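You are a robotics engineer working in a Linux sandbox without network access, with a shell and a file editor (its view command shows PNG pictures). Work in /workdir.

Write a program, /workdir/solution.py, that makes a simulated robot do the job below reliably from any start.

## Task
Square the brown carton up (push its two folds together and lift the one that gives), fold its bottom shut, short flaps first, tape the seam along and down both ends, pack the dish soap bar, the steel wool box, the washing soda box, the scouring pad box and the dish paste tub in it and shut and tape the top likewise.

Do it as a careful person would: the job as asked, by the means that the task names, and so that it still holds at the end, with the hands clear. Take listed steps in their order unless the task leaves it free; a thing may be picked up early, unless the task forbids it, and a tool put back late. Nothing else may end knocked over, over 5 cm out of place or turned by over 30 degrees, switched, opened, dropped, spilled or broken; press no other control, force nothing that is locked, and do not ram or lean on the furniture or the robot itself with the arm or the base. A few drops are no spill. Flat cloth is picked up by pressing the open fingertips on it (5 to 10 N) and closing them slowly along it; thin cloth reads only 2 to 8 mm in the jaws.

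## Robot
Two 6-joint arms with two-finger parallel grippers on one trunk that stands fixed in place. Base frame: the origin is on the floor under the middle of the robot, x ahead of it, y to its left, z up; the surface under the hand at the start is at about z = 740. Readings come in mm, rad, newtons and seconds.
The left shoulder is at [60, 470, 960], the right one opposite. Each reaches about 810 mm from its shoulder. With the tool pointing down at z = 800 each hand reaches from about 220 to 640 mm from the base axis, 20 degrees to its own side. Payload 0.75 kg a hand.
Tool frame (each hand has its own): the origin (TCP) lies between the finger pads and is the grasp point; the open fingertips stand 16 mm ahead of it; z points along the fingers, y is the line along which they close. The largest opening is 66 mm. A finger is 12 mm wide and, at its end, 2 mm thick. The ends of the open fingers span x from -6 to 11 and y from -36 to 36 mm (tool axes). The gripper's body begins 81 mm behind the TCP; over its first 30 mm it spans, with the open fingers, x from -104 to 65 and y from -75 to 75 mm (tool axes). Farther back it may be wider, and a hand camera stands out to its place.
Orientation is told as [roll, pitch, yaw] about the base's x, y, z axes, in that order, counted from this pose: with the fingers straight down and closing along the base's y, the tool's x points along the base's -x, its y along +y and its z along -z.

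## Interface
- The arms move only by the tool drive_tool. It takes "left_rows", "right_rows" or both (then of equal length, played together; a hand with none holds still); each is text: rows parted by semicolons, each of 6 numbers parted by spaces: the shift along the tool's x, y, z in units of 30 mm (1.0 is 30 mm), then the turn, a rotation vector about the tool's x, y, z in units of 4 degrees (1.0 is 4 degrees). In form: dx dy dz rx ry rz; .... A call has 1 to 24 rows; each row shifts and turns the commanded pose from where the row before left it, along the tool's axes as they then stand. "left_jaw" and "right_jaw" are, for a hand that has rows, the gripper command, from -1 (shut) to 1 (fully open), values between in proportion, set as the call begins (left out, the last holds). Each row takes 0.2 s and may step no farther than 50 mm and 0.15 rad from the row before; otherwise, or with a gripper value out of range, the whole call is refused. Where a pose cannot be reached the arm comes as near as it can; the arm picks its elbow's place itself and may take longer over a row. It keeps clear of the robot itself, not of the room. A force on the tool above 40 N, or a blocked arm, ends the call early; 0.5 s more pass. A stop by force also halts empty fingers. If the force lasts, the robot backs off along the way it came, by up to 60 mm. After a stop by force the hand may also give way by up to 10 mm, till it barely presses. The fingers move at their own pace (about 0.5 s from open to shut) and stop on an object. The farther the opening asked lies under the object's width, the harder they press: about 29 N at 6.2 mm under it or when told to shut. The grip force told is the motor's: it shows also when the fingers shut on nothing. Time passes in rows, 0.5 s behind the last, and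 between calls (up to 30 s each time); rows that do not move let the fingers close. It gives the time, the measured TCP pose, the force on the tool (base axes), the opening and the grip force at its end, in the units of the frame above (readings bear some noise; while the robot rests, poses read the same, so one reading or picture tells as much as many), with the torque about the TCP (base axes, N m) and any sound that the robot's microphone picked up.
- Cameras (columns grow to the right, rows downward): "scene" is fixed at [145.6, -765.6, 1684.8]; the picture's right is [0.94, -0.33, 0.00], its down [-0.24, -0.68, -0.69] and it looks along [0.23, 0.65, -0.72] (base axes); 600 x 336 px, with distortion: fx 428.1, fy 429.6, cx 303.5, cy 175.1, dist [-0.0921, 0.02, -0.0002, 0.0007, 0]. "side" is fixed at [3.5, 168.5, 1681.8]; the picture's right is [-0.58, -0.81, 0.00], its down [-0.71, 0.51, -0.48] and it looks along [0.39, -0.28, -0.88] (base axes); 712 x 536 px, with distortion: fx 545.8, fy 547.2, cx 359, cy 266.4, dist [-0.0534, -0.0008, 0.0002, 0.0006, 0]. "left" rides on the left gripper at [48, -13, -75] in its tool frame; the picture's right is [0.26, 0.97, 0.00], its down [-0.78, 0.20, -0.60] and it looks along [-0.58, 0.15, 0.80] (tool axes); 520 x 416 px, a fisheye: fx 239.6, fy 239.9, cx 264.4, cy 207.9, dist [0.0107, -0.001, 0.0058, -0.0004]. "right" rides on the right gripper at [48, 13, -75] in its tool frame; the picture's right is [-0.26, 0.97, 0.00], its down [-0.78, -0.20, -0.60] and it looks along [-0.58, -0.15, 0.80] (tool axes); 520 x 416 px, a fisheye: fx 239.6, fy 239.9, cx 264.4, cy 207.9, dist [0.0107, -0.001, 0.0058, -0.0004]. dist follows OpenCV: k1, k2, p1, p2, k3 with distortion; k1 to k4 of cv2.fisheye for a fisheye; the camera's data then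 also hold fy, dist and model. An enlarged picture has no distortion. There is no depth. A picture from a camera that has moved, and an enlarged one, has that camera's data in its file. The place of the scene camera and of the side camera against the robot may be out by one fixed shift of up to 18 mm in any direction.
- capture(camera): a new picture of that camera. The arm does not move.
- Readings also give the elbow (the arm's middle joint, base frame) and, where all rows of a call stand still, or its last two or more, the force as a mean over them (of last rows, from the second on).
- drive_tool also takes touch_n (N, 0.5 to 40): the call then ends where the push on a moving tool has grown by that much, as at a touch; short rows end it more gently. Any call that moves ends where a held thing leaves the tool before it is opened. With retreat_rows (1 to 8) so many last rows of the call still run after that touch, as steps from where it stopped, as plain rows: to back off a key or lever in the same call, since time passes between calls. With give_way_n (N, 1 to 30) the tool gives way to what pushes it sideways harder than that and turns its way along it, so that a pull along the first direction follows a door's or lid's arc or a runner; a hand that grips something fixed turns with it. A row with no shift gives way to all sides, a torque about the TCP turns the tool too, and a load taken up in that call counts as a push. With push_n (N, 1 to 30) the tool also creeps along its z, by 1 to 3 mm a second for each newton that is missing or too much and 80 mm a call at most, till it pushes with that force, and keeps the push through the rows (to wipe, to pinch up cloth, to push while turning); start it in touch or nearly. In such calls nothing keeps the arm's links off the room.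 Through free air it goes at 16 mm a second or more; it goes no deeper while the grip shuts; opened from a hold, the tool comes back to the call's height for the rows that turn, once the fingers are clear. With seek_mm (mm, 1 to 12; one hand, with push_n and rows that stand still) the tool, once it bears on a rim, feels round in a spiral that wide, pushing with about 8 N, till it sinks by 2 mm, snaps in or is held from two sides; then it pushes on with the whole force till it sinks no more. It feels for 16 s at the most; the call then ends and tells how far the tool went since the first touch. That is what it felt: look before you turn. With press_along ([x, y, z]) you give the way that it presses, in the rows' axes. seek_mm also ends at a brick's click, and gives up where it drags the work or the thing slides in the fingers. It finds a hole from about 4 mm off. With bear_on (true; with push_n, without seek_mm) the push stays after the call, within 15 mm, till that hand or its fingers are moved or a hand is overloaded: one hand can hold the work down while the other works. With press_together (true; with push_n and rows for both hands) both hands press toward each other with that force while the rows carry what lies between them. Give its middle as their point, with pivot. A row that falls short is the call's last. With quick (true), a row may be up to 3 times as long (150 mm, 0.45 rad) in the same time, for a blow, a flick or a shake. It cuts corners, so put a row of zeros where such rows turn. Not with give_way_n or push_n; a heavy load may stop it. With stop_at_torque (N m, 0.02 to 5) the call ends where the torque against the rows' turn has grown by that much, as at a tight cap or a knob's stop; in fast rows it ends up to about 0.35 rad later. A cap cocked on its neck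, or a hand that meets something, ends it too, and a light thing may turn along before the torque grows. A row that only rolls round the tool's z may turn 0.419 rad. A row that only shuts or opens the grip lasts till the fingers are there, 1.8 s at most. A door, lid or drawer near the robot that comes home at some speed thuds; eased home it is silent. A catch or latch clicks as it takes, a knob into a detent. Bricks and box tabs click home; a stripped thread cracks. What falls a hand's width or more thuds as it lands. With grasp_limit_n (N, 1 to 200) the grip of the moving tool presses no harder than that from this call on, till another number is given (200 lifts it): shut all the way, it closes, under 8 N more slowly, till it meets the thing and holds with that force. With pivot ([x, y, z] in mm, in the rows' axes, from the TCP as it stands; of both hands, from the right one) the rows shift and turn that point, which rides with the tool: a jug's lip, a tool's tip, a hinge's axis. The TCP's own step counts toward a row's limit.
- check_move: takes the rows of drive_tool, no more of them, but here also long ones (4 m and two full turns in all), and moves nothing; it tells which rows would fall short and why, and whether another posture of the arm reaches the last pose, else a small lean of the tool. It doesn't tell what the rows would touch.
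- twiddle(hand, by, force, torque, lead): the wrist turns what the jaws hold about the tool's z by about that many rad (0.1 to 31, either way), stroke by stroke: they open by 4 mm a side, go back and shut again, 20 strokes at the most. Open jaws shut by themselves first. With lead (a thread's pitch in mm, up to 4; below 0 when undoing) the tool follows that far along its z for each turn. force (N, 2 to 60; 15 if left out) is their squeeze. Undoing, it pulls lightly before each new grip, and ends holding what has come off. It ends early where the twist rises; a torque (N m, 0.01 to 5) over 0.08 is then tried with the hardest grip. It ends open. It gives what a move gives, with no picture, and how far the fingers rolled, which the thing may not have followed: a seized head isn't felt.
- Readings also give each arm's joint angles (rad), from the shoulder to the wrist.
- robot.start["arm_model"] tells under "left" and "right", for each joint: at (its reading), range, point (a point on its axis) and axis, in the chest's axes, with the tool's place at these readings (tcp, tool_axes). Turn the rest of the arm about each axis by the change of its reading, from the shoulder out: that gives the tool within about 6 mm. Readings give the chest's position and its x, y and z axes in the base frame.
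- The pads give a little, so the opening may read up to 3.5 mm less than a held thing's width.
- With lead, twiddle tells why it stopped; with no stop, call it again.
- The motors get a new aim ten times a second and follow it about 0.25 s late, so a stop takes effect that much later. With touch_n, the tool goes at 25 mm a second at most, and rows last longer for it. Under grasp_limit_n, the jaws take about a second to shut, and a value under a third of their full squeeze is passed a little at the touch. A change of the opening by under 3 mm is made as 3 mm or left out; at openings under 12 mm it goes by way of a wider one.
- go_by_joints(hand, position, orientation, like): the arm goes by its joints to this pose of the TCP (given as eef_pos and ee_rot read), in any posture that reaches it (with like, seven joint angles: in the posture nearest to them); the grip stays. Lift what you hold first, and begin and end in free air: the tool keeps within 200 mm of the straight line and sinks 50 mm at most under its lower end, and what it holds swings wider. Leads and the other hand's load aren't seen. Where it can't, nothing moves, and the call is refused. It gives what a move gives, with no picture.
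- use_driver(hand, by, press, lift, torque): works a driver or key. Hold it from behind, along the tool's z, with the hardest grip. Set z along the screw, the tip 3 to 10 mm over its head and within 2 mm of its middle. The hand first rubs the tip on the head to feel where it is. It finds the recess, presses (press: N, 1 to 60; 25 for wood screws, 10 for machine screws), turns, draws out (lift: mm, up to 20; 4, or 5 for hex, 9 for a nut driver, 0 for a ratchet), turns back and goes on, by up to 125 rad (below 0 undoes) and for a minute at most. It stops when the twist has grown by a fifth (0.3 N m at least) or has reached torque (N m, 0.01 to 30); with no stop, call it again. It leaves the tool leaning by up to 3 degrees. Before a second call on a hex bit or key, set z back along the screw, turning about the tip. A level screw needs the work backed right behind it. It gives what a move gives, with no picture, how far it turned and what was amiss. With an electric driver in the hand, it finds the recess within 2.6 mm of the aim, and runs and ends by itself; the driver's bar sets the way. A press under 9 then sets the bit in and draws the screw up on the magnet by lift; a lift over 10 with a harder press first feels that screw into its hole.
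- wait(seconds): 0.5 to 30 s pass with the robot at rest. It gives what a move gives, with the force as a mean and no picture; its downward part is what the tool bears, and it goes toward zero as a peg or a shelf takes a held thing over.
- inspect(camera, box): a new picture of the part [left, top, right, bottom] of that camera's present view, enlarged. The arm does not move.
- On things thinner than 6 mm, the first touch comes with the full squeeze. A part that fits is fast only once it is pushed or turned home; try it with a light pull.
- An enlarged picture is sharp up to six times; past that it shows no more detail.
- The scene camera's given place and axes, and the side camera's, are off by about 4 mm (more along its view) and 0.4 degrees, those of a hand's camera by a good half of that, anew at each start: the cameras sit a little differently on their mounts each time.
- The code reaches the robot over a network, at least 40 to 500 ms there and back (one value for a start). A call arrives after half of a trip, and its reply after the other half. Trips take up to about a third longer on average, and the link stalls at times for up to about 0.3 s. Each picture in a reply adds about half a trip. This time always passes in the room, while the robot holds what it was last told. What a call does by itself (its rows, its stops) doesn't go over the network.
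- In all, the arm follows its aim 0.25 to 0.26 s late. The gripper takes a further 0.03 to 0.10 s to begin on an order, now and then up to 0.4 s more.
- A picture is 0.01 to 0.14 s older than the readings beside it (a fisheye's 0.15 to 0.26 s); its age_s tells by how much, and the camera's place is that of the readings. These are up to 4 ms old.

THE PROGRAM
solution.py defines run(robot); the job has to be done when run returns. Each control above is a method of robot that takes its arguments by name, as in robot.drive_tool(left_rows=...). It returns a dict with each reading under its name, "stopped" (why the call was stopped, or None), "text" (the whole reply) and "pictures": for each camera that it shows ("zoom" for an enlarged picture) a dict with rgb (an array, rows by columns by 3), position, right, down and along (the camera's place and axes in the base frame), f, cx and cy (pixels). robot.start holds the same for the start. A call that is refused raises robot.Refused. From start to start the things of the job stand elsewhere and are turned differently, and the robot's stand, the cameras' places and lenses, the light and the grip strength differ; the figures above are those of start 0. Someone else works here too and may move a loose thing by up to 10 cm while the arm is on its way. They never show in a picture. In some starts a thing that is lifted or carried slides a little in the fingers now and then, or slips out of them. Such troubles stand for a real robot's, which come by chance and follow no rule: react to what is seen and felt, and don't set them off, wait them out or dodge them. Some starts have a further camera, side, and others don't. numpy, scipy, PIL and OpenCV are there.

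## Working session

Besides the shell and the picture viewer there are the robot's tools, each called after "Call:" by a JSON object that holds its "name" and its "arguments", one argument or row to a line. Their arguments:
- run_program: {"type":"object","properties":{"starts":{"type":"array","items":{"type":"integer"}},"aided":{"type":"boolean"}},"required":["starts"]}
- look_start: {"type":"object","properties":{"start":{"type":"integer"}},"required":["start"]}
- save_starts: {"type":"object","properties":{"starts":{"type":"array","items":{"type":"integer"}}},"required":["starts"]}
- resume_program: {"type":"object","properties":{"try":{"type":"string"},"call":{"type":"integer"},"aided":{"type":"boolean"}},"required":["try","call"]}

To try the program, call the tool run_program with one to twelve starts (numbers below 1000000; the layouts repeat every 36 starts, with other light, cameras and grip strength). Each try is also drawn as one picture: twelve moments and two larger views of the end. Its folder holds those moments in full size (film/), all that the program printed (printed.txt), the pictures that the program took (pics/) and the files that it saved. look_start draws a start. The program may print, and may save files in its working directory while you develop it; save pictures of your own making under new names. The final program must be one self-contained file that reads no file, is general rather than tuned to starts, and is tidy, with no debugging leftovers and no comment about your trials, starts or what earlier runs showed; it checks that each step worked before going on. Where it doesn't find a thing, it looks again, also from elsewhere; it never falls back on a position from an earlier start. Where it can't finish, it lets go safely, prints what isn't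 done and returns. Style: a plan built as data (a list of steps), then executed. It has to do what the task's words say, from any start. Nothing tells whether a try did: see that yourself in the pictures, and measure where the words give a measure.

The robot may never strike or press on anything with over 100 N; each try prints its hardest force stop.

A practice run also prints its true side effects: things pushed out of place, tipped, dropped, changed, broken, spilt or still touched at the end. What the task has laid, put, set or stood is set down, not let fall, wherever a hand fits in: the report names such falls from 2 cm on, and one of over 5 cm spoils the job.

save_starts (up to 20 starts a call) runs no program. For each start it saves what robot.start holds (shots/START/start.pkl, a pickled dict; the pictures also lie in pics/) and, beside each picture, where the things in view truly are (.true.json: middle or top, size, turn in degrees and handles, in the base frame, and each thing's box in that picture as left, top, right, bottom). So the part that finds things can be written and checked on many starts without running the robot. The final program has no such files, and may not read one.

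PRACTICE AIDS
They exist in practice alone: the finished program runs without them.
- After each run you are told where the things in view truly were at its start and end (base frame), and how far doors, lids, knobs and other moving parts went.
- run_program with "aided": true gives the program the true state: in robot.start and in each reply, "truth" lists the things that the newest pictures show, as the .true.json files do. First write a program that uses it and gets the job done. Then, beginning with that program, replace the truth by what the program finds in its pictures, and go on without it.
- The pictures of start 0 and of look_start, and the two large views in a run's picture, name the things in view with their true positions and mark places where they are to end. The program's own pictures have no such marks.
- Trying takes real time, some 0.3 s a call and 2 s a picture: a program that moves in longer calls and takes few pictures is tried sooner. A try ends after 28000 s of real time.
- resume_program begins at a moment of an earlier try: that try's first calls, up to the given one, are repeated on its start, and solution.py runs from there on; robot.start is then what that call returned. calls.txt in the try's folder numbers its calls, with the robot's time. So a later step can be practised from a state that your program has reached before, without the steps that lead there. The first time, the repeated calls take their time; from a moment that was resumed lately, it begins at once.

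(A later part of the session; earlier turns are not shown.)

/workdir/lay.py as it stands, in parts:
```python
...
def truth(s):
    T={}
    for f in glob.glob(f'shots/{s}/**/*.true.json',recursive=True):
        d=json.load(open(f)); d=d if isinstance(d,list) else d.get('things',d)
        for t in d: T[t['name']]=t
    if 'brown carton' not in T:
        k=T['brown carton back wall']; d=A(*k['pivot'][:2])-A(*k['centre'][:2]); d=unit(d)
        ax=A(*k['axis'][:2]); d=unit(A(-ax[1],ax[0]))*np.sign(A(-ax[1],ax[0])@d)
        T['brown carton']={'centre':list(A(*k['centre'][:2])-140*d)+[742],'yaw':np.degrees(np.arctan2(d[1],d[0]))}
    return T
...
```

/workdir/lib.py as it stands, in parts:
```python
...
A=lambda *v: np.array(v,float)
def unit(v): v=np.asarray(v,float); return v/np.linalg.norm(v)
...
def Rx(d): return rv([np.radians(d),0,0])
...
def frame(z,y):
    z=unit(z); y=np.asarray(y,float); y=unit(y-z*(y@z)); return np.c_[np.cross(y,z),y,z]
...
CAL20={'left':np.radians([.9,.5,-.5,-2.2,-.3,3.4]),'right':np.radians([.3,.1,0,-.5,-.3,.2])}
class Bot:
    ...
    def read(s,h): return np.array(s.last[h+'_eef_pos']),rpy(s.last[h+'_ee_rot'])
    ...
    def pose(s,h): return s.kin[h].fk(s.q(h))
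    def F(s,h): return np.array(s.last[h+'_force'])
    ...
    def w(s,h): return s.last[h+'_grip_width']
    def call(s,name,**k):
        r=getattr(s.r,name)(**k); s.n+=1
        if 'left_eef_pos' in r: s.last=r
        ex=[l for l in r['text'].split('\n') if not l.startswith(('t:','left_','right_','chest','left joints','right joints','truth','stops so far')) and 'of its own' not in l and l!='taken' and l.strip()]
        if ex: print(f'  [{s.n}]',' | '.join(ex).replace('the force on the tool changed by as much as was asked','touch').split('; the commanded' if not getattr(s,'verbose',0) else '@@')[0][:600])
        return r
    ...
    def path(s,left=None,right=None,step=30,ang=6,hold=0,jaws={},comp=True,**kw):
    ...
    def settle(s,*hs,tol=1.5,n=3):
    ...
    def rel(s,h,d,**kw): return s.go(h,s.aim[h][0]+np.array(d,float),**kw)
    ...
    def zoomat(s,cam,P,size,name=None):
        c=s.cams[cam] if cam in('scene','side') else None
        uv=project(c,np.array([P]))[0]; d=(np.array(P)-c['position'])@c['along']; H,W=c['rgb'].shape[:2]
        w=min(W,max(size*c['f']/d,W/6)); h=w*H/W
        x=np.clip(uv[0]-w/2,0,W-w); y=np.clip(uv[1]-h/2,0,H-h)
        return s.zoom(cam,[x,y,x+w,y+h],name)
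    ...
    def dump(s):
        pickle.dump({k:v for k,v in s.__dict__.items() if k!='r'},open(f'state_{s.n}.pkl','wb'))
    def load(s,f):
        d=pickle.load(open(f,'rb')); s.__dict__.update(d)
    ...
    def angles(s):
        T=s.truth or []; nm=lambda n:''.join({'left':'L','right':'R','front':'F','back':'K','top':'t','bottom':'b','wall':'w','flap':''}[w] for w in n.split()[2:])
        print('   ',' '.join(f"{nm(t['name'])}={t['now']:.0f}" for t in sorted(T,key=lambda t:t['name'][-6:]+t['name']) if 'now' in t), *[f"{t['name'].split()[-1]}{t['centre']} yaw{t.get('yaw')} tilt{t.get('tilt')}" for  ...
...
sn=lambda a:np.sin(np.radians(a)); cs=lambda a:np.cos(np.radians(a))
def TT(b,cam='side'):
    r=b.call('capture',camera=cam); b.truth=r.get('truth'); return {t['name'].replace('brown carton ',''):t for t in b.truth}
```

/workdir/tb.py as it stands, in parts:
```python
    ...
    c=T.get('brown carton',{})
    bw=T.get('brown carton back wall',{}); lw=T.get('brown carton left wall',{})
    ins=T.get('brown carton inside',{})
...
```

View /workdir/v/l0.png

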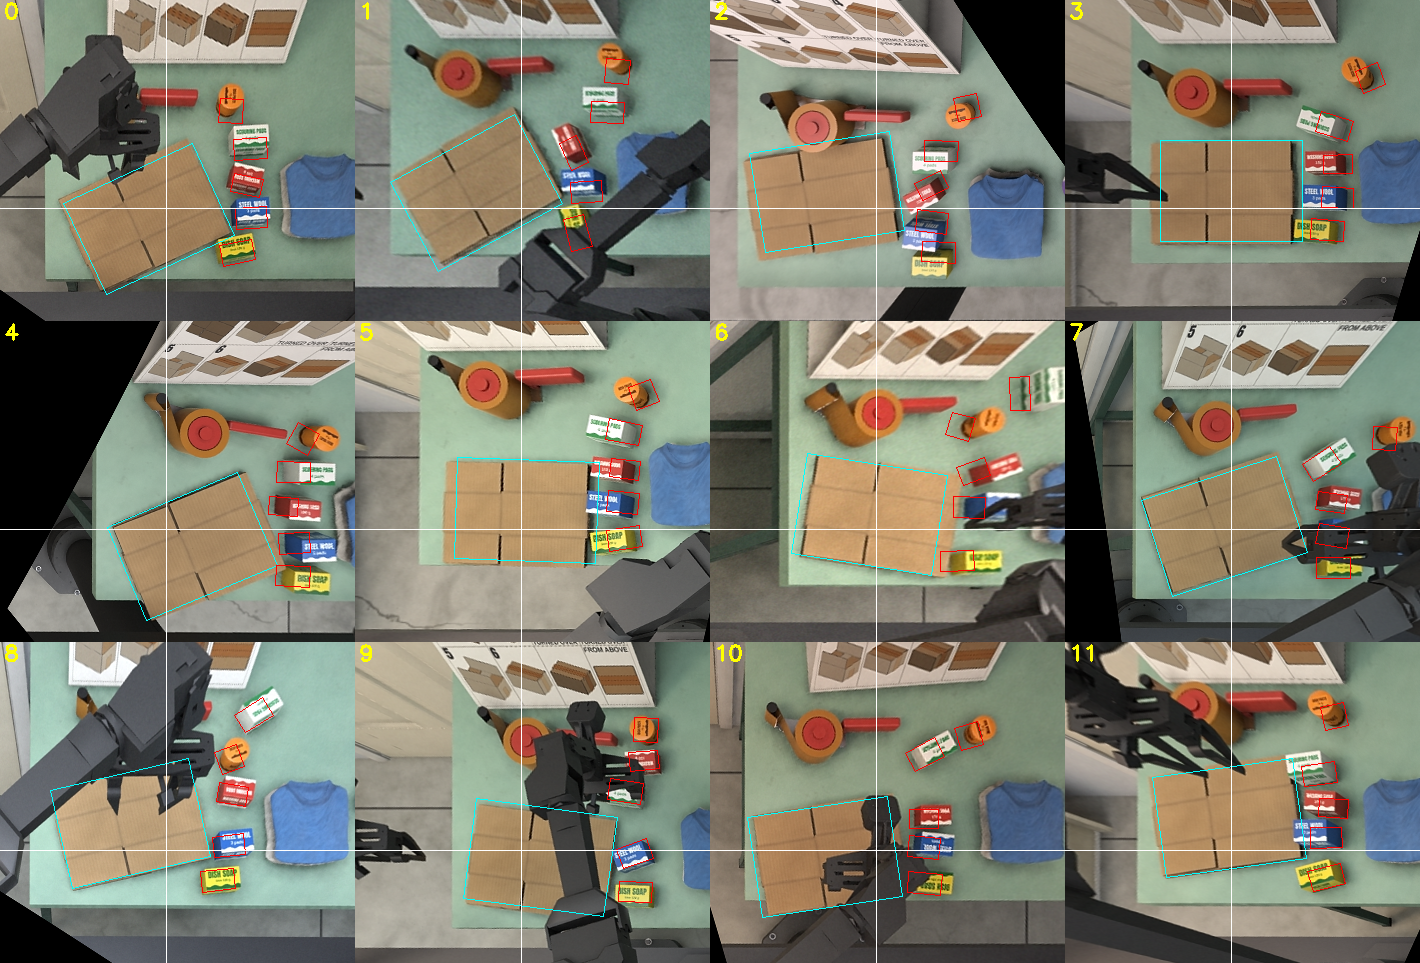

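View /workdir/v/l1.png

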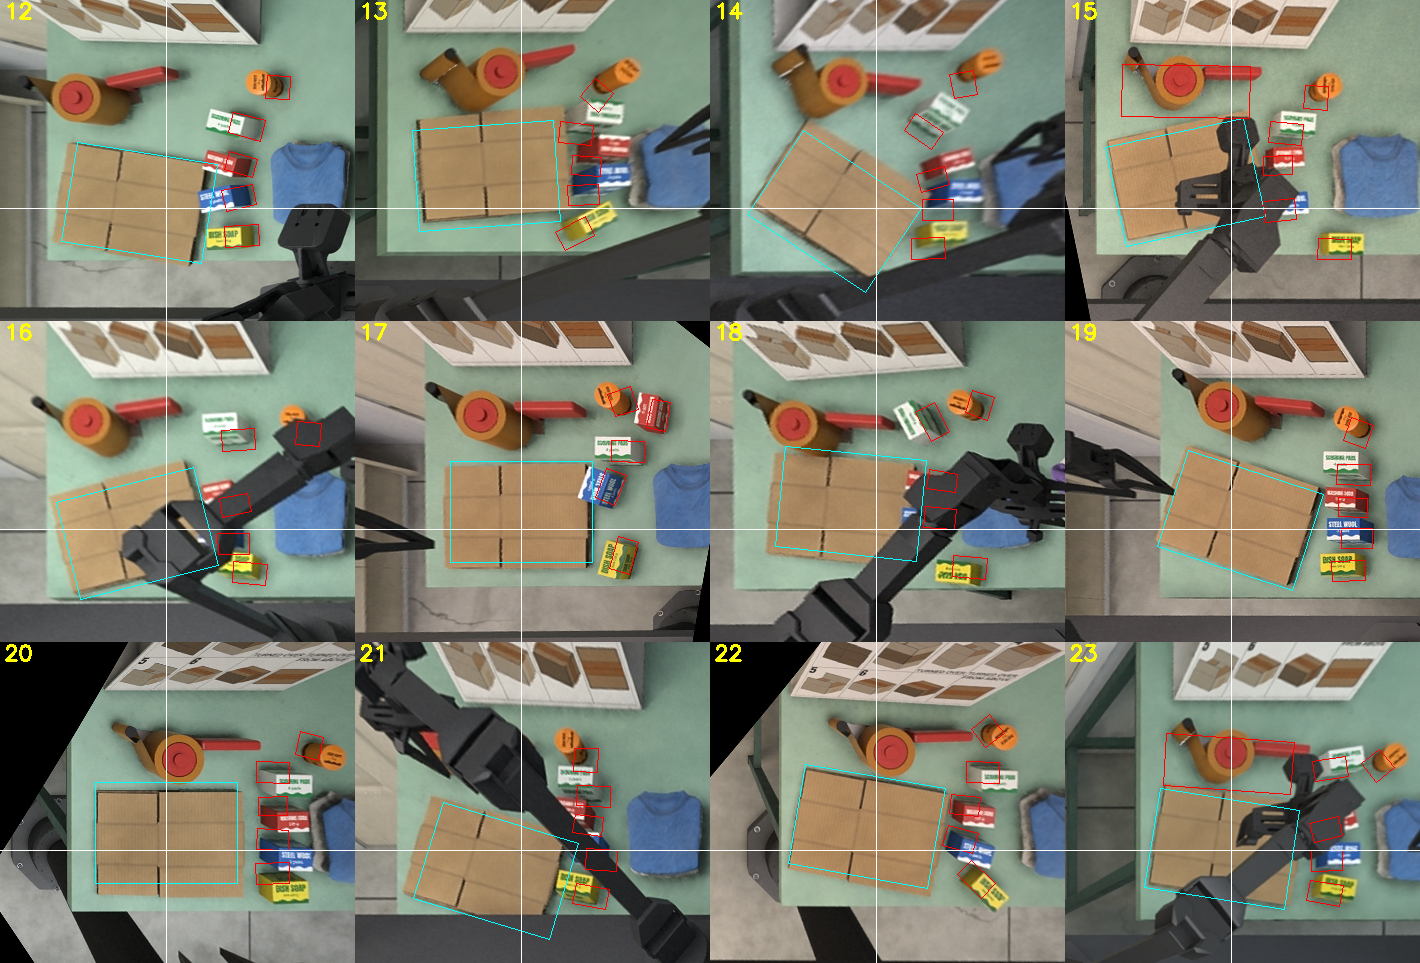

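View /workdir/v/l2.png

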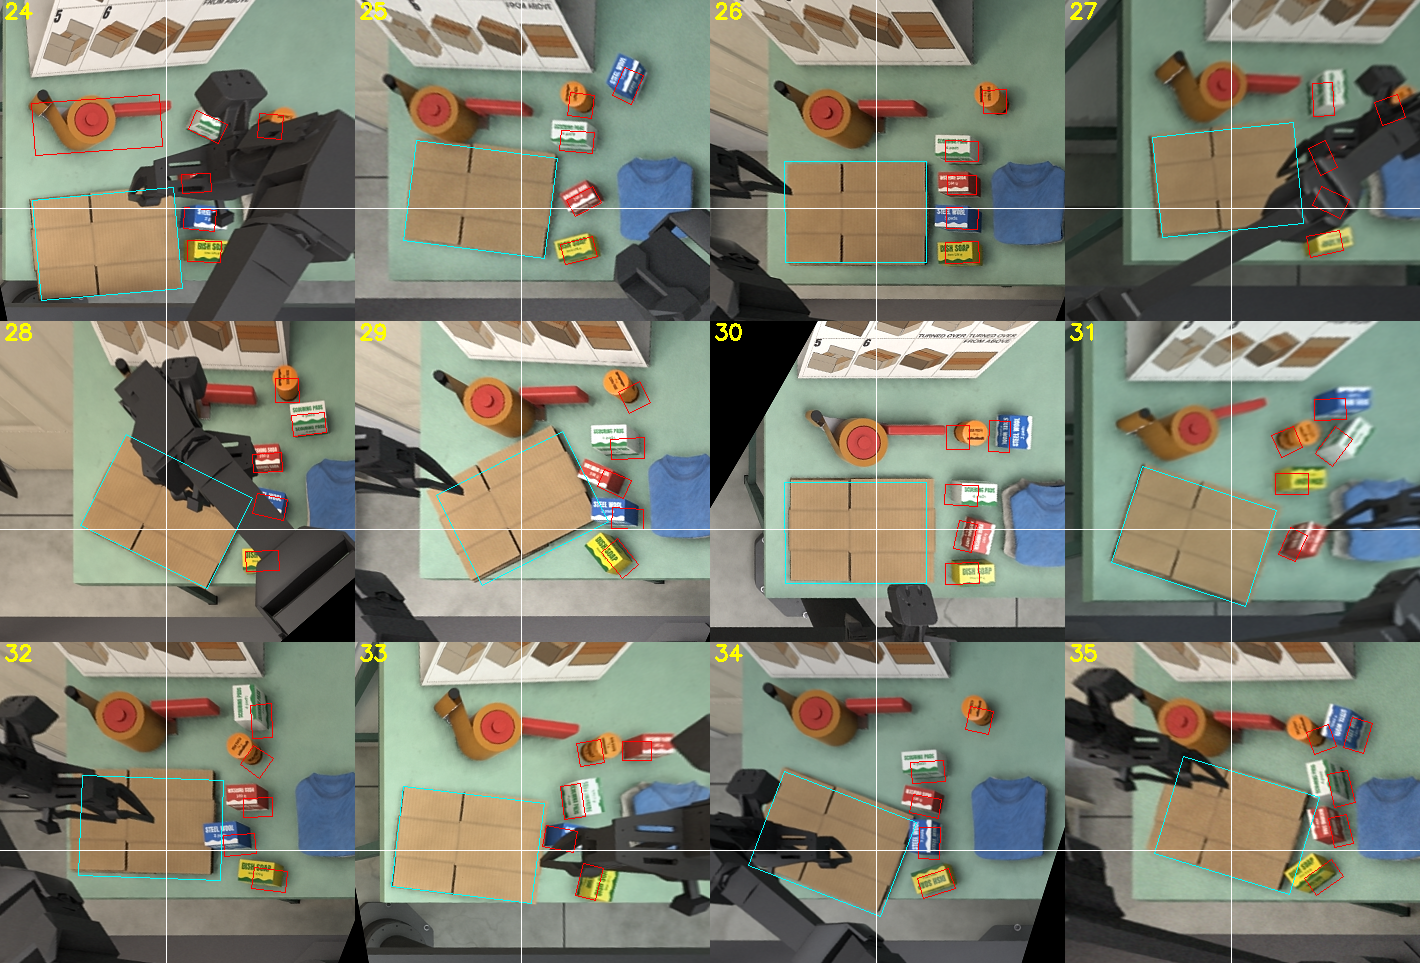

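```bash
cd /workdir
cat > solution.py <<'E'
import sys; sys.path.insert(0,'/workdir')
from lib import *
def edge(P,R,x): return (A(*P)-R@A(x,0,16),R)
def run(robot):
    b=Bot(robot,CAL20); X=441; yc=70
    ez=lambda h,x:(b.pose(h)[0]+b.pose(h)[1]@A(x,0,16))
    RL=lambda t:Rx(-t)@frame([0,0,-1],[-1,0,0]); RR=lambda t:Rx(t)@frame([0,0,-1],[-1,0,0])
    b.path(left=[edge([X,yc+112,800],RL(22),9)],right=[edge([X,yc-250,900],RR(22),-3),edge([X,yc-250,790],RR(22),-3)],jaws={'left':40,'right':40})
    b.path(right=[edge([X,yc-250,742],RR(22),-3)],step=10,hold=1); print('right table touch: far edge z',ez('right',9)[2],b.F('right'))
    b.path(right=[edge([X,yc-250,738],RR(22),-3)],step=10,hold=1); print('right table touch: far edge z',ez('right',9)[2],b.F('right'))
    for tl,zr in[(22,745),(22,746),(22,747),(22,748),(22,749),(22,750),(22,751),(28,747),(28,749),(35,747),(35,749),(18,747),(18,749)]:
        tr=22
        L=lambda d,dz=0:edge([X,yc+100+d,740+12*sn(tl)-3+dz],RL(tl),9); R=lambda d,dz=0:edge([X,yc-240-d,zr+dz],RR(tr),-3)
        b.path(left=[L(10,12),L(10)],right=[R(8),R(3)],step=10,hold=1); b.settle('right',tol=0.7,n=4)
        out=f"zr {ez('right',-3)[2]:.1f} zl_far {ez('left',-3)[2]:.1f}"
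        b.path(left=[L(-12)],step=5,hold=1); out+=f" zl {ez('left',-3)[2]:.1f}"
        for dl,dr,dz in((-12,-6,10),(-15,-11,18),(-18,-16,24),(-21,-21,28),(-24,-25,32)):
            if not b.path(left=[L(dl)],right=[R(dr,dz)],step=5,hold=1): break
            T=TT(b); w=T.get('left wall') or T.get('right wall'); c=T.get('brown carton',{})
            out+=f" | a{w['now']:.0f} t{c.get('tilt')} F{b.F('left')[1]:.0f},{b.F('right')[1]:.0f} g{ez('left',9)[1]-ez('right',-3)[1]:.1f}"
            if w['now']>4 or ez('left',9)[1]-ez('right',-3)[1]<330: break
        b.path(left=[L(0),L(10,3)],right=[R(0,10),R(8,3)],step=5,hold=1); T=TT(b); w=T.get('left wall') or T.get('right wall')
        if 'brown carton' in T: X,yc=T['brown carton']['centre'][:2]
        print((tl,zr),out,'-> rest',w['now'],X,yc)
E
```

```text
(no output)
```

Call:
{"name": "run_program", "arguments": {
  "starts": [20],
  "aided": true
}}

```text
start 20: the program ran to its end; ended at 162 s after 149 calls; force stops 0; side effects: none; picture: runs/024_start20/film.png
truly, at the start (base frame, mm): brown carton middle [441.0, 70.0, 742.0], turned -90.0 degrees; dish soap bar middle [344.0, -255.0, 755.0], turned -88.0 degrees; brown carton inside top [396.0, 70.0, 813.0], turned -90.0 degrees; steel wool box middle [425.0, -255.0, 760.0], turned -92.0 degrees; washing soda box middle [506.0, -255.0, 758.0], turned -89.0 degrees; scouring pad box middle [587.0, -255.0, 759.0], turned -91.0 degrees; dish paste tub middle [650.0, -343.0, 759.0], turned -104.0 degrees; brown carton left wall middle [441.0, 100.0, 748.0], turned to 2.0 degrees (shut 90.0, open 0.0); brown carton left bottom flap middle [359.0, 100.0, 748.0], turned to 0.0 degrees (shut 90.0, open 0.0); folded blue t-shirt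 middle [461.0, -424.0, 770.0], turned -89.0 degrees; brown carton front bottom flap middle [355.0, 70.0, 742.0], turned to 0.0 degrees (shut 90.0, open 0.0); folded cream t-shirt middle [467.0, -419.0, 750.0], turned -91.0 degrees; brown carton left top flap middle [523.0, 100.0, 748.0], turned to 0.0 degrees (shut 90.0, open 0.0); brown carton front top flap middle [527.0, 70.0, 742.0], turned to 0.0 degrees (shut 90.0, open 0.0); brown carton back wall middle [441.0, -70.0, 751.0], turned to 178.0 degrees (shut 90.0, open 0.0); brown carton back bottom flap middle [355.0, -70.0, 751.0], turned to 0.0 degrees (shut 90.0, open 0.0)
truly, at the end (base frame, mm): brown carton middle [441.0, -15.0, 742.0], turned -90.0 degrees; dish soap bar middle [343.0, -297.0, 755.0], turned -90.0 degrees; brown carton inside top [397.0, -15.0, 813.0], turned -90.0 degrees; steel wool box middle [436.0, -329.0, 760.0], turned -83.0 degrees; washing soda box middle [510.0, -295.0, 758.0], turned -86.0 degrees; scouring pad box middle [591.0, -255.0, 759.0], turned -94.0 degrees; dish paste tub middle [650.0, -343.0, 759.0], turned -104.0 degrees; brown carton left wall middle [441.0, 15.0, 748.0], turned to 2.0 degrees (shut 90.0, open 0.0); brown carton back wall middle [441.0, -155.0, 751.0], turned to 178.0 degrees (shut 90.0, open 0.0); brown carton right bottom flap middle [358.0, -185.0, 744.0], turned to 0.2 degrees (shut 90.0, open 0.0); brown carton left bottom flap middle [359.0, 15.0, 748.0], turned to 0.0 degrees (shut 90.0, open 0.0); brown carton left top flap middle [524.0, 14.0, 748.0], turned to 0.0 degrees (shut 90.0, open 0.0); brown carton back top flap middle [527.0, -156.0, 750.0], turned to 0.0 degrees (shut 90.0, open 0.0); brown carton back bottom flap middle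 [354.0, -155.0, 751.0], turned to 0.0 degrees (shut 90.0, open 0.0); brown carton front bottom flap middle [355.0, -15.0, 742.0], turned to 0.2 degrees (shut 90.0, open 0.0); brown carton front top flap middle [528.0, -16.0, 742.0], turned to 0.4 degrees (shut 90.0, open 0.0)
truly, parts that move: brown carton left wall turns from 90 (shut) to 0 (open) degrees: 2 at the start, 2 to 10.7 on the way, 2 at the end; brown carton left bottom flap turns from 90 (shut) to 0 (open) degrees: 0 at the start, 0 to 0 on the way, 0 at the end; brown carton front bottom flap turns from 90 (shut) to 0 (open) degrees: 0 at the start, 0 to 0.2 on the way, 0.2 at the end; brown carton left top flap turns from 90 (shut) to 0 (open) degrees: 0 at the start, 0 to 0 on the way, 0 at the end; brown carton front top flap turns from 90 (shut) to 0 (open) degrees: 0 at the start, 0 to 0.5 on the way, 0.4 at the end; brown carton back wall turns from 90 (shut) to 0 (open) degrees: 178 at the start, 169.3 to 178 on the way, 178 at the end; brown carton back bottom flap turns from 90 (shut) to 0 (open) degrees: 0 at the start, 0 to 0 on the way, 0 at the end; brown carton right wall turns from 90 (shut) to 0 (open) degrees: 2 at the start, 2 to 10.7 on the way, 2 at the end
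right table touch: far edge z 739.116013769801 [-3.4 -1.6  2.7]
right table touch: far edge z 738.9055864004029 [-10.4  -5.6  12.1]
(22, 745) zr 743.7 zl_far 739.7 zl 740.1 | a2 t0 F11,-10 g338.7 | a4 t0 F14,-13 g338.5 | a6 t0 F17,-16 g338.0 -> rest 2.0 442.0 67.0
(22, 746) zr 745.0 zl_far 740.0 zl 740.0 | a2 t0 F10,-9 g338.6 | a6 t0 F13,-12 g338.1 -> rest 2.0 440.0 63.0
(22, 747) zr 746.3 zl_far 739.7 zl 740.1 | a2 t0 F11,-10 g338.5 | a6 t0 F12,-13 g337.4 -> rest 2.0 439.0 59.0
(22, 748) zr 748.2 zl_far 739.9 zl 740.2 | a2 t0 F4,1 g323.6 -> rest 2.0 440.0 45.0
(22, 749) zr 748.2 zl_far 742.5 zl 740.0 | a2 t0 F4,-1 g322.7 -> rest 2.0 441.0 32.0
(22, 750) zr 749.4 zl_far 742.1 zl 740.2 | a2 t0 F4,-0 g322.7 -> rest 2.0 443.0 21.0
(22, 751) zr 749.7 zl_far 740.9 zl 740.2 | a2 t0 F5,-0 g322.8 -> rest 2.0 444.0 10.0
(28, 747) zr 746.4 zl_far 740.0 zl 740.2 | a2 t1 F12,-10 g339.0 | a2 t2 F16,-14 g338.5 | a9 t1 F17,-15 g336.7 -> rest 2.0 436.0 9.0
(28, 749) zr 750.5 zl_far 741.2 zl 742.1 | a2 t0 F6,-0 g324.7 -> rest 2.0 438.0 1.0
(35, 747) zr 748.3 zl_far 739.8 zl 743.2 | a2 t0 F5,-0 g322.7 -> rest 2.0 439.0 -5.0
(35, 749) zr 748.6 zl_far 741.7 zl 741.5 | a2 t0 F6,1 g323.7 -> rest 2.0 441.0 -14.0
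(18, 747) zr 746.7 zl_far 741.3 zl 740.4 | a2 t1 F10,-8 g338.2 | a2 t2 F14,-11 g337.8 | a10 t0 F18,-15 g335.9 -> rest 2.0 441.0 -15.0
(18, 749) zr 748.6 zl_far 739.9 zl 740.3 | a2 t1 F11,-9 g338.0 | a3 t2 F17,-12 g337.2 | a11 t0 F18,-14 g335.6 -> rest 2.0 441.0 -15.0
```

```bash
cd /workdir
cat > solution.py <<'E'
import sys; sys.path.insert(0,'/workdir')
from lib import *
def edge(P,R,x): return (A(*P)-R@A(x,0,16),R)
def run(robot):
    b=Bot(robot,CAL20); X=441; yA=170
    ez=lambda h,x:(b.pose(h)[0]+b.pose(h)[1]@A(x,0,16))
    def see(tag=''): b.zoomat('side',A(441,0,800),560); print(tag,'L',ez('left',9),b.F('left'),'R',ez('right',-3),b.F('right')); b.angles()
    RL=lambda t:Rx(-t)@frame([0,0,-1],[-1,0,0]); RR=lambda t:Rx(t)@frame([0,0,-1],[-1,0,0])
    L=lambda y,dz=0,t=22:edge([X,y,740+12*sn(t)-3+dz],RL(t),9); R=lambda y,dz=0,t=26:edge([X,y,740+12*sn(t)-3+dz],RR(t),-3)
    b.path(left=[L(yA+10,60)],right=[R(yA-348,160),R(yA-348,60)],jaws={'left':50,'right':50})
    b.path(left=[L(yA+10)],right=[R(yA-348)],step=10,hold=1)
    b.path(left=[L(yA-10)],right=[R(yA-333)],step=5,hold=1); see()
    b.path(left=[L(yA-14),L(yA-17)],right=[R(yA-329,20),R(yA-324,32)],step=5,hold=1); see()
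    def st(a,dn=0):
        y=yA-3-60*min(1,(a-15)/70); B=A(y-200,743.5); C=B+142*A(-cs(a),sn(a)); d=unit(A(y,743.5)-C)
        k=np.interp(a,[15,45,90],[12,8,5]); C=C+k*d-A(0,dn)
        return L(y-k,0,np.interp(a,[35,75],[22,42])),edge([X,*C],RR(np.interp(a,[35,90],[26,35])),-3)
    for aa in([20,28,36,44],[52,60,68,76],[80,84,88]):
        S=[st(a,np.interp(a,[70,88],[0,18])) for a in aa]
        b.path(left=[s[0] for s in S],right=[s[1] for s in S],step=8); see(aa[-1])
    b.dump()
    p,Rl=b.aim['left']; b.path(left=[(p+A(0,40,15),Rl),(p+A(0,170,100),Rl)],step=15); see('left gone')
    for aa in([95,100,110],[120,130,140]):
        b.path(right=[st(a,18)[1] for a in aa],step=8); see(aa[-1])
    b.call('wait',seconds=3)
    b.path(right=[st(a,dn)[1] for a,dn in((130,14),(120,8),(110,2),(100,-4),(90,-10),(80,-30))],step=8); see('back')
    b.rel('right',[0,-60,30]); see('rest')
E
```

```text
(no output)
```

Call:
{"name": "run_program", "arguments": {
  "starts": [20],
  "aided": true
}}

```text
start 20: the program ran to its end; ended at 38 s after 23 calls; force stops 0; side effects: none; picture: runs/025_start20/film.png
truly, at the start (base frame, mm): brown carton middle [441.0, 70.0, 742.0], turned -90.0 degrees; dish soap bar middle [344.0, -255.0, 755.0], turned -88.0 degrees; brown carton inside top [396.0, 70.0, 813.0], turned -90.0 degrees; steel wool box middle [425.0, -255.0, 760.0], turned -92.0 degrees; washing soda box middle [506.0, -255.0, 758.0], turned -89.0 degrees; scouring pad box middle [587.0, -255.0, 759.0], turned -91.0 degrees; dish paste tub middle [650.0, -343.0, 759.0], turned -104.0 degrees; brown carton left wall middle [441.0, 100.0, 748.0], turned to 2.0 degrees (shut 90.0, open 0.0); brown carton left bottom flap middle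 [359.0, 100.0, 748.0], turned to 0.0 degrees (shut 90.0, open 0.0); folded blue t-shirt middle [461.0, -424.0, 770.0], turned -89.0 degrees; brown carton front bottom flap middle [355.0, 70.0, 742.0], turned to 0.0 degrees (shut 90.0, open 0.0); folded cream t-shirt middle [467.0, -419.0, 750.0], turned -91.0 degrees; brown carton left top flap middle [523.0, 100.0, 748.0], turned to 0.0 degrees (shut 90.0, open 0.0); brown carton front top flap middle [527.0, 70.0, 742.0], turned to 0.0 degrees (shut 90.0, open 0.0); brown carton back wall middle [441.0, -70.0, 751.0], turned to 178.0 degrees (shut 90.0, open 0.0); brown carton back bottom flap middle [355.0, -70.0, 751.0], turned to 0.0 degrees (shut 90.0, open 0.0)
truly, at the end (base frame, mm): brown carton middle [441.0, 229.0, 742.0], turned -90.0 degrees; dish soap bar middle [344.0, -255.0, 755.0], turned -88.0 degrees; brown carton inside top [396.0, 230.0, 813.0], turned -90.0 degrees; steel wool box middle [425.0, -256.0, 760.0], turned -92.0 degrees; washing soda box middle [506.0, -255.0, 758.0], turned -89.0 degrees; scouring pad box middle [587.0, -255.0, 759.0], turned -91.0 degrees; dish paste tub middle [650.0, -343.0, 759.0], turned -104.0 degrees; brown carton left wall middle [441.0, 274.0, 787.0], turned to 36.4 degrees (shut 90.0, open 0.0); brown carton left bottom flap middle [359.0, 275.0, 787.0], turned to 0.0 degrees (shut 90.0, open 0.0); brown carton left top flap middle [524.0, 274.0, 787.0], turned to 0.0 degrees (shut 90.0, open 0.0); brown carton front bottom flap middle [355.0, 230.0, 742.0], turned to 0.3 degrees (shut 90.0, open 0.0); brown carton front top flap middle [527.0, 229.0, 742.0], turned to 0.1 degrees (shut 90.0, open 0.0); brown carton back wall middle [441.0, 117.0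, 829.0], turned to 143.6 degrees (shut 90.0, open 0.0); brown carton back bottom flap middle [354.0, 117.0, 829.0], turned to 0.0 degrees (shut 90.0, open 0.0); brown carton back top flap middle [527.0, 117.0, 829.0], turned to 0.0 degrees (shut 90.0, open 0.0); brown carton right wall middle [440.0, 72.0, 784.0], turned to 36.4 degrees (shut 90.0, open 0.0)
truly, parts that move: brown carton left wall turns from 90 (shut) to 0 (open) degrees: 2 at the start, 2 to 92.1 on the way, 36.4 at the end; brown carton left bottom flap turns from 90 (shut) to 0 (open) degrees: 0 at the start, 0 to 0 on the way, 0 at the end; brown carton front bottom flap turns from 90 (shut) to 0 (open) degrees: 0 at the start, 0 to 0.3 on the way, 0.3 at the end; brown carton left top flap turns from 90 (shut) to 0 (open) degrees: 0 at the start, 0 to 0 on the way, 0 at the end; brown carton front top flap turns from 90 (shut) to 0 (open) degrees: 0 at the start, 0 to 0.1 on the way, 0.1 at the end; brown carton back wall turns from 90 (shut) to 0 (open) degrees: 178 at the start, 87.9 to 178 on the way, 143.6 at the end; brown carton back bottom flap turns from 90 (shut) to 0 (open) degrees: 0 at the start, 0 to 0 on the way, 0 at the end; brown carton right wall turns from 90 (shut) to 0 (open) degrees: 2 at the start, 2 to 92.1 on the way, 36.4 at the end
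 L [443.8 167.7 744.5] [-11.8  15.8  11.2] R [ 447.9 -171.2  744.4] [ -5.9 -13.1   5.7]
    Kw=178 Kb=0 Lb=0 Rb=-0 Kt=0 Ft=0 Lt=0 Lw=2 Rw=2 carton[442.0, 68.0, 742.0] yaw-90.0 tilt0
 L [447.6 165.  744.5] [-11.5  20.3  11.2] R [ 447.2 -171.   768.3] [  0.4 -13.3  -3.9]
    Kw=169 Kb=0 Lb=0 Rb=-0 Kt=0 Lt=0 Rt=-0 Lw=11 Rw=11 carton[445.0, 66.0, 742.0] yaw-90.0 tilt0
44 L [448.7 141.6 745.7] [3.2 8.4 8.8] R [ 445.6 -159.6  838.8] [ 0.2 -4.9 -3.7]
    Kw=136 Kb=0 Lb=0 Rb=-0 Kt=0 Lt=0 Rt=-0 Lw=44 Rw=44 carton[446.0, 41.0, 743.0] yaw-90.0 tilt1
76 L [447.2 115.1 747.9] [1.4 8.8 7.1] R [ 445.3 -116.2  880.4] [-7.  -7.6  8.6]
    Kw=101 Kb=0 Lb=0 Rb=-0 Kt=0 Lt=0 Rt=-0 Lw=79 Rw=79 carton[445.0, 14.0, 745.0] yaw-90.0 tilt2
88 L [448.9 110.  748.2] [-6.5 13.1  6.3] R [447.2 -91.2 884.6] [-5.4 -5.  15.2]
    Kw=88 Kb=0 Lb=0 Rb=-0 Kt=0 Lt=0 Rt=-0 Lw=92 Rw=92 carton[446.0, 9.0, 745.0] yaw-90.0 tilt2
left gone L [440.1 270.3 846.9] [ 6.9 -0.9 -3.7] R [447.3 -90.  884.8] [-4.1 -4.5 15.1]
    Kw=90 Kb=0 Lb=0 Rb=-0 Kt=0 Lt=0 Rt=-0 Lw=90 Rw=90 carton[446.0, 9.0, 742.0] yaw-90.0 tilt0
110 L [438.9 271.1 847. ] [ 6.6 -1.9 -4. ] R [439.8 -42.  855.2] [-5.5 -5.4  1. ]
    Kw=118 Kb=0 Lb=0 Rb=-0 Kt=0 Lt=0 Rt=-0 Lw=62 Rw=62 carton[442.0, 125.0, 742.0] yaw-91.0 tilt0
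140 L [438.4 271.3 847.4] [ 5.5 -1.4 -3.6] R [442.2  17.9 813.3] [-6.6 -7.6  2.5]
    Kw=143 Kb=0 Lb=0 Rb=-0 Kt=0 Lt=0 Rt=-0 Lw=37 Rw=37 carton[441.0, 228.0, 742.0] yaw-90.0 tilt0
back L [438.2 271.8 848.6] [ 3.2 -0.4 -3.4] R [ 440.1 -109.7  909. ] [ 7.6  5.5 -2. ]
    Kw=144 Kb=0 Fb=0 Lb=0 Kt=0 Ft=0 Lt=0 Lw=36 Rw=36 carton[441.0, 229.0, 742.0] yaw-90.0 tilt0
rest L [438.1 271.8 848.7] [ 2.2 -1.1 -3.4] R [ 438.8 -169.7  940.9] [ 7.2  4.1 -1.2]
    Kw=144 Kb=0 Fb=0 Lb=0 Kt=0 Ft=0 Lt=0 Lw=36 Rw=36 carton[441.0, 229.0, 742.0] yaw-90.0 tilt0
```

```bash
cd /workdir; ls runs/025_start20/*.pkl | grep state; cat > solution.py <<'E'
import sys; sys.path.insert(0,'/workdir')
from lib import *
import glob
def edge(P,R,x): return (A(*P)-R@A(x,0,16),R)
def run(robot):
    b=Bot(robot,CAL20); X=441; yA=170; b.load(glob.glob('/workdir/runs/025_start20/state_*')[0])
    ez=lambda h,x:(b.pose(h)[0]+b.pose(h)[1]@A(x,0,16))
    def see(tag=''): b.zoomat('side',A(441,0,800),560); print(tag,'R',ez('right',-3),b.F('right'),end=''); b.angles()
    RR=lambda t:Rx(t)@frame([0,0,-1],[-1,0,0])
    def st(a,dn=0,k=5):
        y=yA-63; B=A(y-200,743.5); C=B+142*A(-cs(a),sn(a)); d=unit(A(y,743.5)-C)
        C=C+k*d-A(0,dn)
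        return edge([X,*C],RR(35),-3)
    b.path(right=[st(90,30)],step=8); see('press')
    p,Rl=b.aim['left']; b.path(left=[(p+A(0,40,15),Rl),(p+A(0,170,100),Rl)],step=15); see('left gone')
    for aa in([(94,30),(98,30)],[(102,29),(106,27)],[(112,24),(120,18)],[(130,12),(140,9)]):
        b.path(right=[st(*a) for a in aa],step=6); see(aa[-1])
    b.dump()
    b.path(right=[st(a,dn) for a,dn in((130,4),(120,2),(110,0),(100,-4),(90,-10),(80,-30))],step=8); see('back')
    b.rel('right',[0,-60,30]); see('rest')
E
```

```text
runs/025_start20/state_12.pkl
```

Call:
{"name": "resume_program", "arguments": {
  "try": "025_start20",
  "call": 12,
  "aided": true
}}

```text
start 20: the program ran to its end; ended at 37 s after 16 calls; force stops 0; side effects: none; picture: runs/026_start20/film.png
truly, at the start (base frame, mm): brown carton middle [441.0, 70.0, 742.0], turned -90.0 degrees; dish soap bar middle [344.0, -255.0, 755.0], turned -88.0 degrees; brown carton inside top [396.0, 70.0, 813.0], turned -90.0 degrees; steel wool box middle [425.0, -255.0, 760.0], turned -92.0 degrees; washing soda box middle [506.0, -255.0, 758.0], turned -89.0 degrees; scouring pad box middle [587.0, -255.0, 759.0], turned -91.0 degrees; dish paste tub middle [650.0, -343.0, 759.0], turned -104.0 degrees; brown carton left wall middle [441.0, 100.0, 748.0], turned to 2.0 degrees (shut 90.0, open 0.0); brown carton left bottom flap middle [359.0, 100.0, 748.0], turned to 0.0 degrees (shut 90.0, open 0.0); folded blue t-shirt middle [461.0, -424.0, 770.0], turned -89.0 degrees; brown carton front bottom flap middle [355.0, 70.0, 742.0], turned to 0.0 degrees (shut 90.0, open 0.0); folded cream t-shirt middle [467.0, -419.0, 750.0], turned -91.0 degrees; brown carton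 left top flap middle [523.0, 100.0, 748.0], turned to 0.0 degrees (shut 90.0, open 0.0); brown carton front top flap middle [527.0, 70.0, 742.0], turned to 0.0 degrees (shut 90.0, open 0.0); brown carton back wall middle [441.0, -70.0, 751.0], turned to 178.0 degrees (shut 90.0, open 0.0); brown carton back bottom flap middle [355.0, -70.0, 751.0], turned to 0.0 degrees (shut 90.0, open 0.0)
truly, at the end (base frame, mm): brown carton middle [444.0, 195.0, 742.0], turned -90.0 degrees; dish soap bar middle [344.0, -255.0, 755.0], turned -88.0 degrees; brown carton inside top [400.0, 195.0, 813.0], turned -90.0 degrees; steel wool box middle [425.0, -256.0, 760.0], turned -92.0 degrees; washing soda box middle [506.0, -255.0, 758.0], turned -89.0 degrees; scouring pad box middle [587.0, -255.0, 759.0], turned -91.0 degrees; dish paste tub middle [650.0, -343.0, 759.0], turned -104.0 degrees; brown carton left wall middle [444.0, 249.0, 797.0], turned to 47.7 degrees (shut 90.0, open 0.0); brown carton left bottom flap middle [362.0, 249.0, 797.0], turned to 0.0 degrees (shut 90.0, open 0.0); brown carton left top flap middle [527.0, 250.0, 797.0], turned to 0.0 degrees (shut 90.0, open 0.0); brown carton front bottom flap middle [358.0, 195.0, 742.0], turned to 0.3 degrees (shut 90.0, open 0.0); brown carton front top flap middle [531.0, 195.0, 742.0], turned to 0.1 degrees (shut 90.0, open 0.0); brown carton back wall middle [445.0, 101.0, 849.0], turned to 132.3 degrees (shut 90.0, open 0.0); brown carton back bottom flap middle [358.0, 101.0, 849.0], turned to 0.0 degrees (shut 90.0, open 0.0); brown carton back top flap middle [531.0, 101.0, 849.0], turned to 0.0 degrees (shut 90.0, open 0.0); brown carton right wall middle [445.0, 47.0, 794.0], turned to 47.7 degrees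 (shut 90.0, open 0.0)
truly, parts that move: brown carton left wall turns from 90 (shut) to 0 (open) degrees: 2 at the start, 2 to 97 on the way, 47.7 at the end; brown carton left bottom flap turns from 90 (shut) to 0 (open) degrees: 0 at the start, 0 to 0 on the way, 0 at the end; brown carton front bottom flap turns from 90 (shut) to 0 (open) degrees: 0 at the start, 0 to 0.3 on the way, 0.3 at the end; brown carton left top flap turns from 90 (shut) to 0 (open) degrees: 0 at the start, 0 to 0 on the way, 0 at the end; brown carton front top flap turns from 90 (shut) to 0 (open) degrees: 0 at the start, 0 to 0.1 on the way, 0.1 at the end; brown carton back wall turns from 90 (shut) to 0 (open) degrees: 178 at the start, 83 to 178 on the way, 132.3 at the end; brown carton back bottom flap turns from 90 (shut) to 0 (open) degrees: 0 at the start, 0 to 0 on the way, 0 at the end; brown carton right wall turns from 90 (shut) to 0 (open) degrees: 2 at the start, 2 to 97 on the way, 47.7 at the end
press R [447.8 -80.1 884.7] [-5.5 -4.3 21.1]    Kw=83 Kb=0 Lb=0 Rb=-0 Kt=0 Lt=0 Rt=-0 Lw=97 Rw=97 carton[446.0, 9.0, 745.0] yaw-90.0 tilt2
left gone R [447.5 -78.4 884.5] [-3.7 -2.4 20.7]    Kw=84 Kb=0 Lb=0 Rb=-0 Kt=0 Lt=0 Rt=-0 Lw=96 Rw=96 carton[446.0, 8.0, 742.0] yaw-90.0 tilt0
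(98, 30) R [444.5 -68.5 853.8] [-0.9 -2.   0.8]    Kw=114 Kb=0 Lb=0 Rb=-0 Kt=0 Lt=0 Rt=-0 Lw=66 Rw=66 carton[445.0, 87.0, 742.0] yaw-90.0 tilt0
(106, 27) R [444.3 -50.9 850.5] [-7.3 -5.3  1.2]    Kw=120 Kb=0 Lb=0 Rb=-0 Kt=0 Lt=0 Rt=-0 Lw=60 Rw=60 carton[446.0, 117.0, 742.0] yaw-90.0 tilt0
(120, 18) R [440.4 -20.7 844.4] [-6.9 -6.4  1.6]    Kw=123 Kb=0 Lb=0 Rb=-0 Kt=0 Lt=0 Rt=-0 Lw=57 Rw=57 carton[442.0, 154.0, 742.0] yaw-90.0 tilt0
(140, 9) R [442.2  17.7 821.4] [-6.8 -6.4  2.3]    Kw=126 Kb=0 Lb=0 Rb=-0 Kt=0 Lt=0 Rt=-0 Lw=54 Rw=54 carton[444.0, 195.0, 742.0] yaw-90.0 tilt0
back R [ 439.6 -113.   908.7] [ 7.4  5.  -2.8]    Kw=132 Kb=0 Fb=0 Lb=0 Kt=0 Ft=0 Lt=0 Lw=48 Rw=48 carton[444.0, 195.0, 742.0] yaw-90.0 tilt0
rest R [ 438.6 -173.3  937.3] [ 7.7  2.9 -0.9]    Kw=132 Kb=0 Fb=0 Lb=0 Kt=0 Ft=0 Lt=0 Lw=48 Rw=48 carton[444.0, 195.0, 742.0] yaw-90.0 tilt0
```

```bash
cd /workdir; python3 - <<'E'
s=open('solution.py').read()
i=s.index("    for aa in([(94")
s=s[:i]+"""    for i in range(4): b.call('wait',seconds=[5,10,15,30][i]); see('wait')
    b.dump()
    b.path(right=[st(a,dn) for a,dn in((88,10),(85,0),(75,-10),(65,-30))],step=8); see('back')
    b.rel('right',[0,-60,30]); see('rest')
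    b.call('wait',seconds=20); see('rest')
"""
open('solution.py','w').write(s)
E
```

```text
(no output)
```

Call:
{"name": "resume_program", "arguments": {
  "try": "025_start20",
  "call": 12,
  "aided": true
}}

```text
start 20: the program ran to its end; ended at 111 s after 18 calls; force stops 0; side effects: none; picture: runs/027_start20/film.png
truly, at the start (base frame, mm): brown carton middle [441.0, 70.0, 742.0], turned -90.0 degrees; dish soap bar middle [344.0, -255.0, 755.0], turned -88.0 degrees; brown carton inside top [396.0, 70.0, 813.0], turned -90.0 degrees; steel wool box middle [425.0, -255.0, 760.0], turned -92.0 degrees; washing soda box middle [506.0, -255.0, 758.0], turned -89.0 degrees; scouring pad box middle [587.0, -255.0, 759.0], turned -91.0 degrees; dish paste tub middle [650.0, -343.0, 759.0], turned -104.0 degrees; brown carton left wall middle [441.0, 100.0, 748.0], turned to 2.0 degrees (shut 90.0, open 0.0); brown carton left bottom flap middle [359.0, 100.0, 748.0], turned to 0.0 degrees (shut 90.0, open 0.0); folded blue t-shirt middle [461.0, -424.0, 770.0], turned -89.0 degrees; brown carton front bottom flap middle [355.0, 70.0, 742.0], turned to 0.0 degrees (shut 90.0, open 0.0); folded cream t-shirt middle [467.0, -419.0, 750.0], turned -91.0 degrees; brown carton left top flap middle [523.0, 100.0, 748.0], turned to 0.0 degrees (shut 90.0, open 0.0); brown carton front top flap middle [527.0, 70.0, 742.0], turned to 0.0 degrees (shut 90.0, open 0.0); brown carton back wall middle [441.0, -70.0, 751.0], turned to 178.0 degrees (shut 90.0, open 0.0); brown carton back bottom flap middle [355.0, -70.0, 751.0], turned to 0.0 degrees (shut 90.0, open 0.0)
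truly, at the end (base frame, mm): brown carton middle [445.0, 44.0, 742.0], turned -91.0 degrees; dish soap bar middle [344.0, -255.0, 755.0], turned -88.0 degrees; brown carton inside top [401.0, 45.0, 813.0], turned -91.0 degrees; steel wool box middle [425.0, -256.0, 760.0], turned -92.0 degrees; washing soda box middle [506.0, -255.0, 758.0], turned -89.0 degrees; scouring pad box middle [587.0, -255.0, 759.0], turned -91.0 degrees; dish paste tub middle [650.0, -343.0, 759.0], turned -104.0 degrees; brown carton right wall middle [443.0, -102.0, 797.0], turned to 50.7 degrees (shut 90.0, open 0.0); brown carton left wall middle [446.0, 101.0, 799.0], turned to 50.7 degrees (shut 90.0, open 0.0); brown carton back wall middle [444.0, -44.0, 854.0], turned to 129.3 degrees (shut 90.0, open 0.0); brown carton right bottom flap middle [360.0, -100.0, 797.0], turned to -0.0 degrees (shut 90.0, open 0.0); brown carton left bottom flap middle [364.0, 103.0, 799.0], turned to -0.0 degrees (shut 90.0, open 0.0); brown carton right top flap middle [525.0, -103.0, 797.0], turned to -0.0 degrees (shut 90.0, open 0.0); brown carton back bottom flap middle [357.0, -43.0, 854.0], turned to 0.0 degrees (shut 90.0, open 0.0); brown carton left top flap middle [529.0, 100.0, 799.0], turned to -0.0 degrees (shut 90.0, open 0.0); brown carton back top flap middle [530.0, -46.0, 854.0], turned to 0.0 degrees (shut 90.0, open 0.0)
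truly, parts that move: brown carton left wall turns from 90 (shut) to 0 (open) degrees: 2 at the start, 2 to 97.2 on the way, 50.7 at the end; brown carton left bottom flap turns from 90 (shut) to 0 (open) degrees: 0 at the start, 0 to 0 on the way, -0 at the end; brown carton front bottom flap turns from 90 (shut) to 0 (open) degrees: 0 at the start, 0 to 0 on the way, 0 at the end; brown carton left top flap turns from 90 (shut) to 0 (open) degrees: 0 at the start, 0 to 0 on the way, -0 at the end; brown carton front top flap turns from 90 (shut) to 0 (open) degrees: 0 at the start, 0 to 0.1 on the way, 0.1 at the end; brown carton back wall turns from 90 (shut) to 0 (open) degrees: 178 at the start, 82.8 to 178 on the way, 129.3 at the end; brown carton back bottom flap turns from 90 (shut) to 0 (open) degrees: 0 at the start, 0 to 0 on the way, 0 at the end; brown carton right wall turns from 90 (shut) to 0 (open) degrees: 92.1 at the start, 50.7 to 97.2 on the way, 50.7 at the end
press R [447.8 -80.1 884.7] [-5.5 -4.3 21.1]    Kw=83 Kb=0 Lb=0 Rb=-0 Kt=0 Ft=0 Lt=0 Rt=-0 Lw=97 Rw=97 carton[446.0, 9.0, 745.0] yaw-90.0 tilt2
left gone R [447.5 -78.4 884.5] [-3.7 -2.4 20.6]    Kw=84 Kb=0 Lb=0 Rb=-0 Kt=0 Ft=0 Lt=0 Rt=-0 Lw=96 Rw=96 carton[446.0, 8.0, 742.0] yaw-90.0 tilt0
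wait R [447.8 -77.6 884.5] [-3.6 -1.7 21.4]    Kw=84 Kb=0 Lb=0 Rb=-0 Kt=0 Ft=0 Lt=0 Rt=-0 Lw=96 Rw=96 carton[446.0, 8.0, 742.0] yaw-90.0 tilt0
wait R [447.8 -77.1 884.2] [-3.1  0.1 21.2]    Kw=84 Kb=0 Lb=0 Rb=-0 Kt=0 Ft=0 Lt=0 Rt=-0 Lw=96 Rw=96 carton[446.0, 8.0, 742.0] yaw-90.0 tilt0
wait R [448.2 -76.2 883.8] [-2.2  0.  22.1]    Kw=83 Kb=0 Lb=0 Rb=-0 Kt=0 Ft=0 Lt=0 Rt=-0 Lw=97 Rw=97 carton[446.0, 8.0, 742.0] yaw-90.0 tilt0
wait R [448.4 -76.  883.3] [-2.2  0.  22.2]    Kw=83 Kb=0 Lb=-0 Rb=-0 Kt=0 Ft=0 Lt=-0 Rt=-0 Lw=97 Rw=97 carton[447.0, 8.0, 742.0] yaw-90.0 tilt0
back R [ 439.4 -150.1  897.5] [ 7.   3.9 -1.7]    Kw=129 Kb=0 Lb=-0 Rb=-0 Kt=0 Lt=-0 Rt=-0 Lw=51 Rw=51 carton[445.0, 44.0, 742.0] yaw-91.0 tilt0
rest R [ 440.7 -208.9  928.2] [ 7.5  3.  -1.5]    Kw=129 Kb=0 Lb=-0 Rb=-0 Kt=0 Lt=-0 Rt=-0 Lw=51 Rw=51 carton[445.0, 44.0, 742.0] yaw-91.0 tilt0
rest R [ 439.2 -211.1  930.6] [ 3.7  1.3 -2.1]    Kw=129 Kb=0 Lb=-0 Rb=-0 Kt=0 Lt=-0 Rt=-0 Lw=51 Rw=51 carton[445.0, 44.0, 742.0] yaw-91.0 tilt0
```

```bash
cd /workdir; python3 - <<'E'
s=open('solution.py').read()
i=s.index("    for i in range(4): b.call")
s=s[:i]+"""    RL=Rx(-15)@frame([0,0,-1],[-1,0,0])
    def lt(a,dn): return edge([X+5,-92+45-140*cs(a),747+140*sn(a)-dn],RL,-3)
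    b.path(left=[edge([X,270,960],RL,-3),lt(96,-60),lt(96,-10)]); b.path(left=[lt(96,22)],step=8); see('left on'); print(ez('left',-3),b.F('left'))
    b.path(right=[st(94,12),st(94,-15,-15),st(90,-30,-80)],step=8); see('right off'); print(ez('left',-3),b.F('left'))
    for aa in([(100,22),(104,22)],[(110,20),(116,18)],[(124,14),(132,11)],[(138,10)]):
        b.path(left=[lt(*a) for a in aa],step=6); see(aa[-1]); print(ez('left',-3),b.F('left'))
    b.call('wait',seconds=12); see()
    b.dump()
    b.path(left=[lt(a,dn) for a,dn in((130,4),(120,2),(110,0),(100,-4),(90,-10),(90,-30))],step=8); see('back')
"""
open('solution.py','w').write(s)
E
```

```text
(no output)
```

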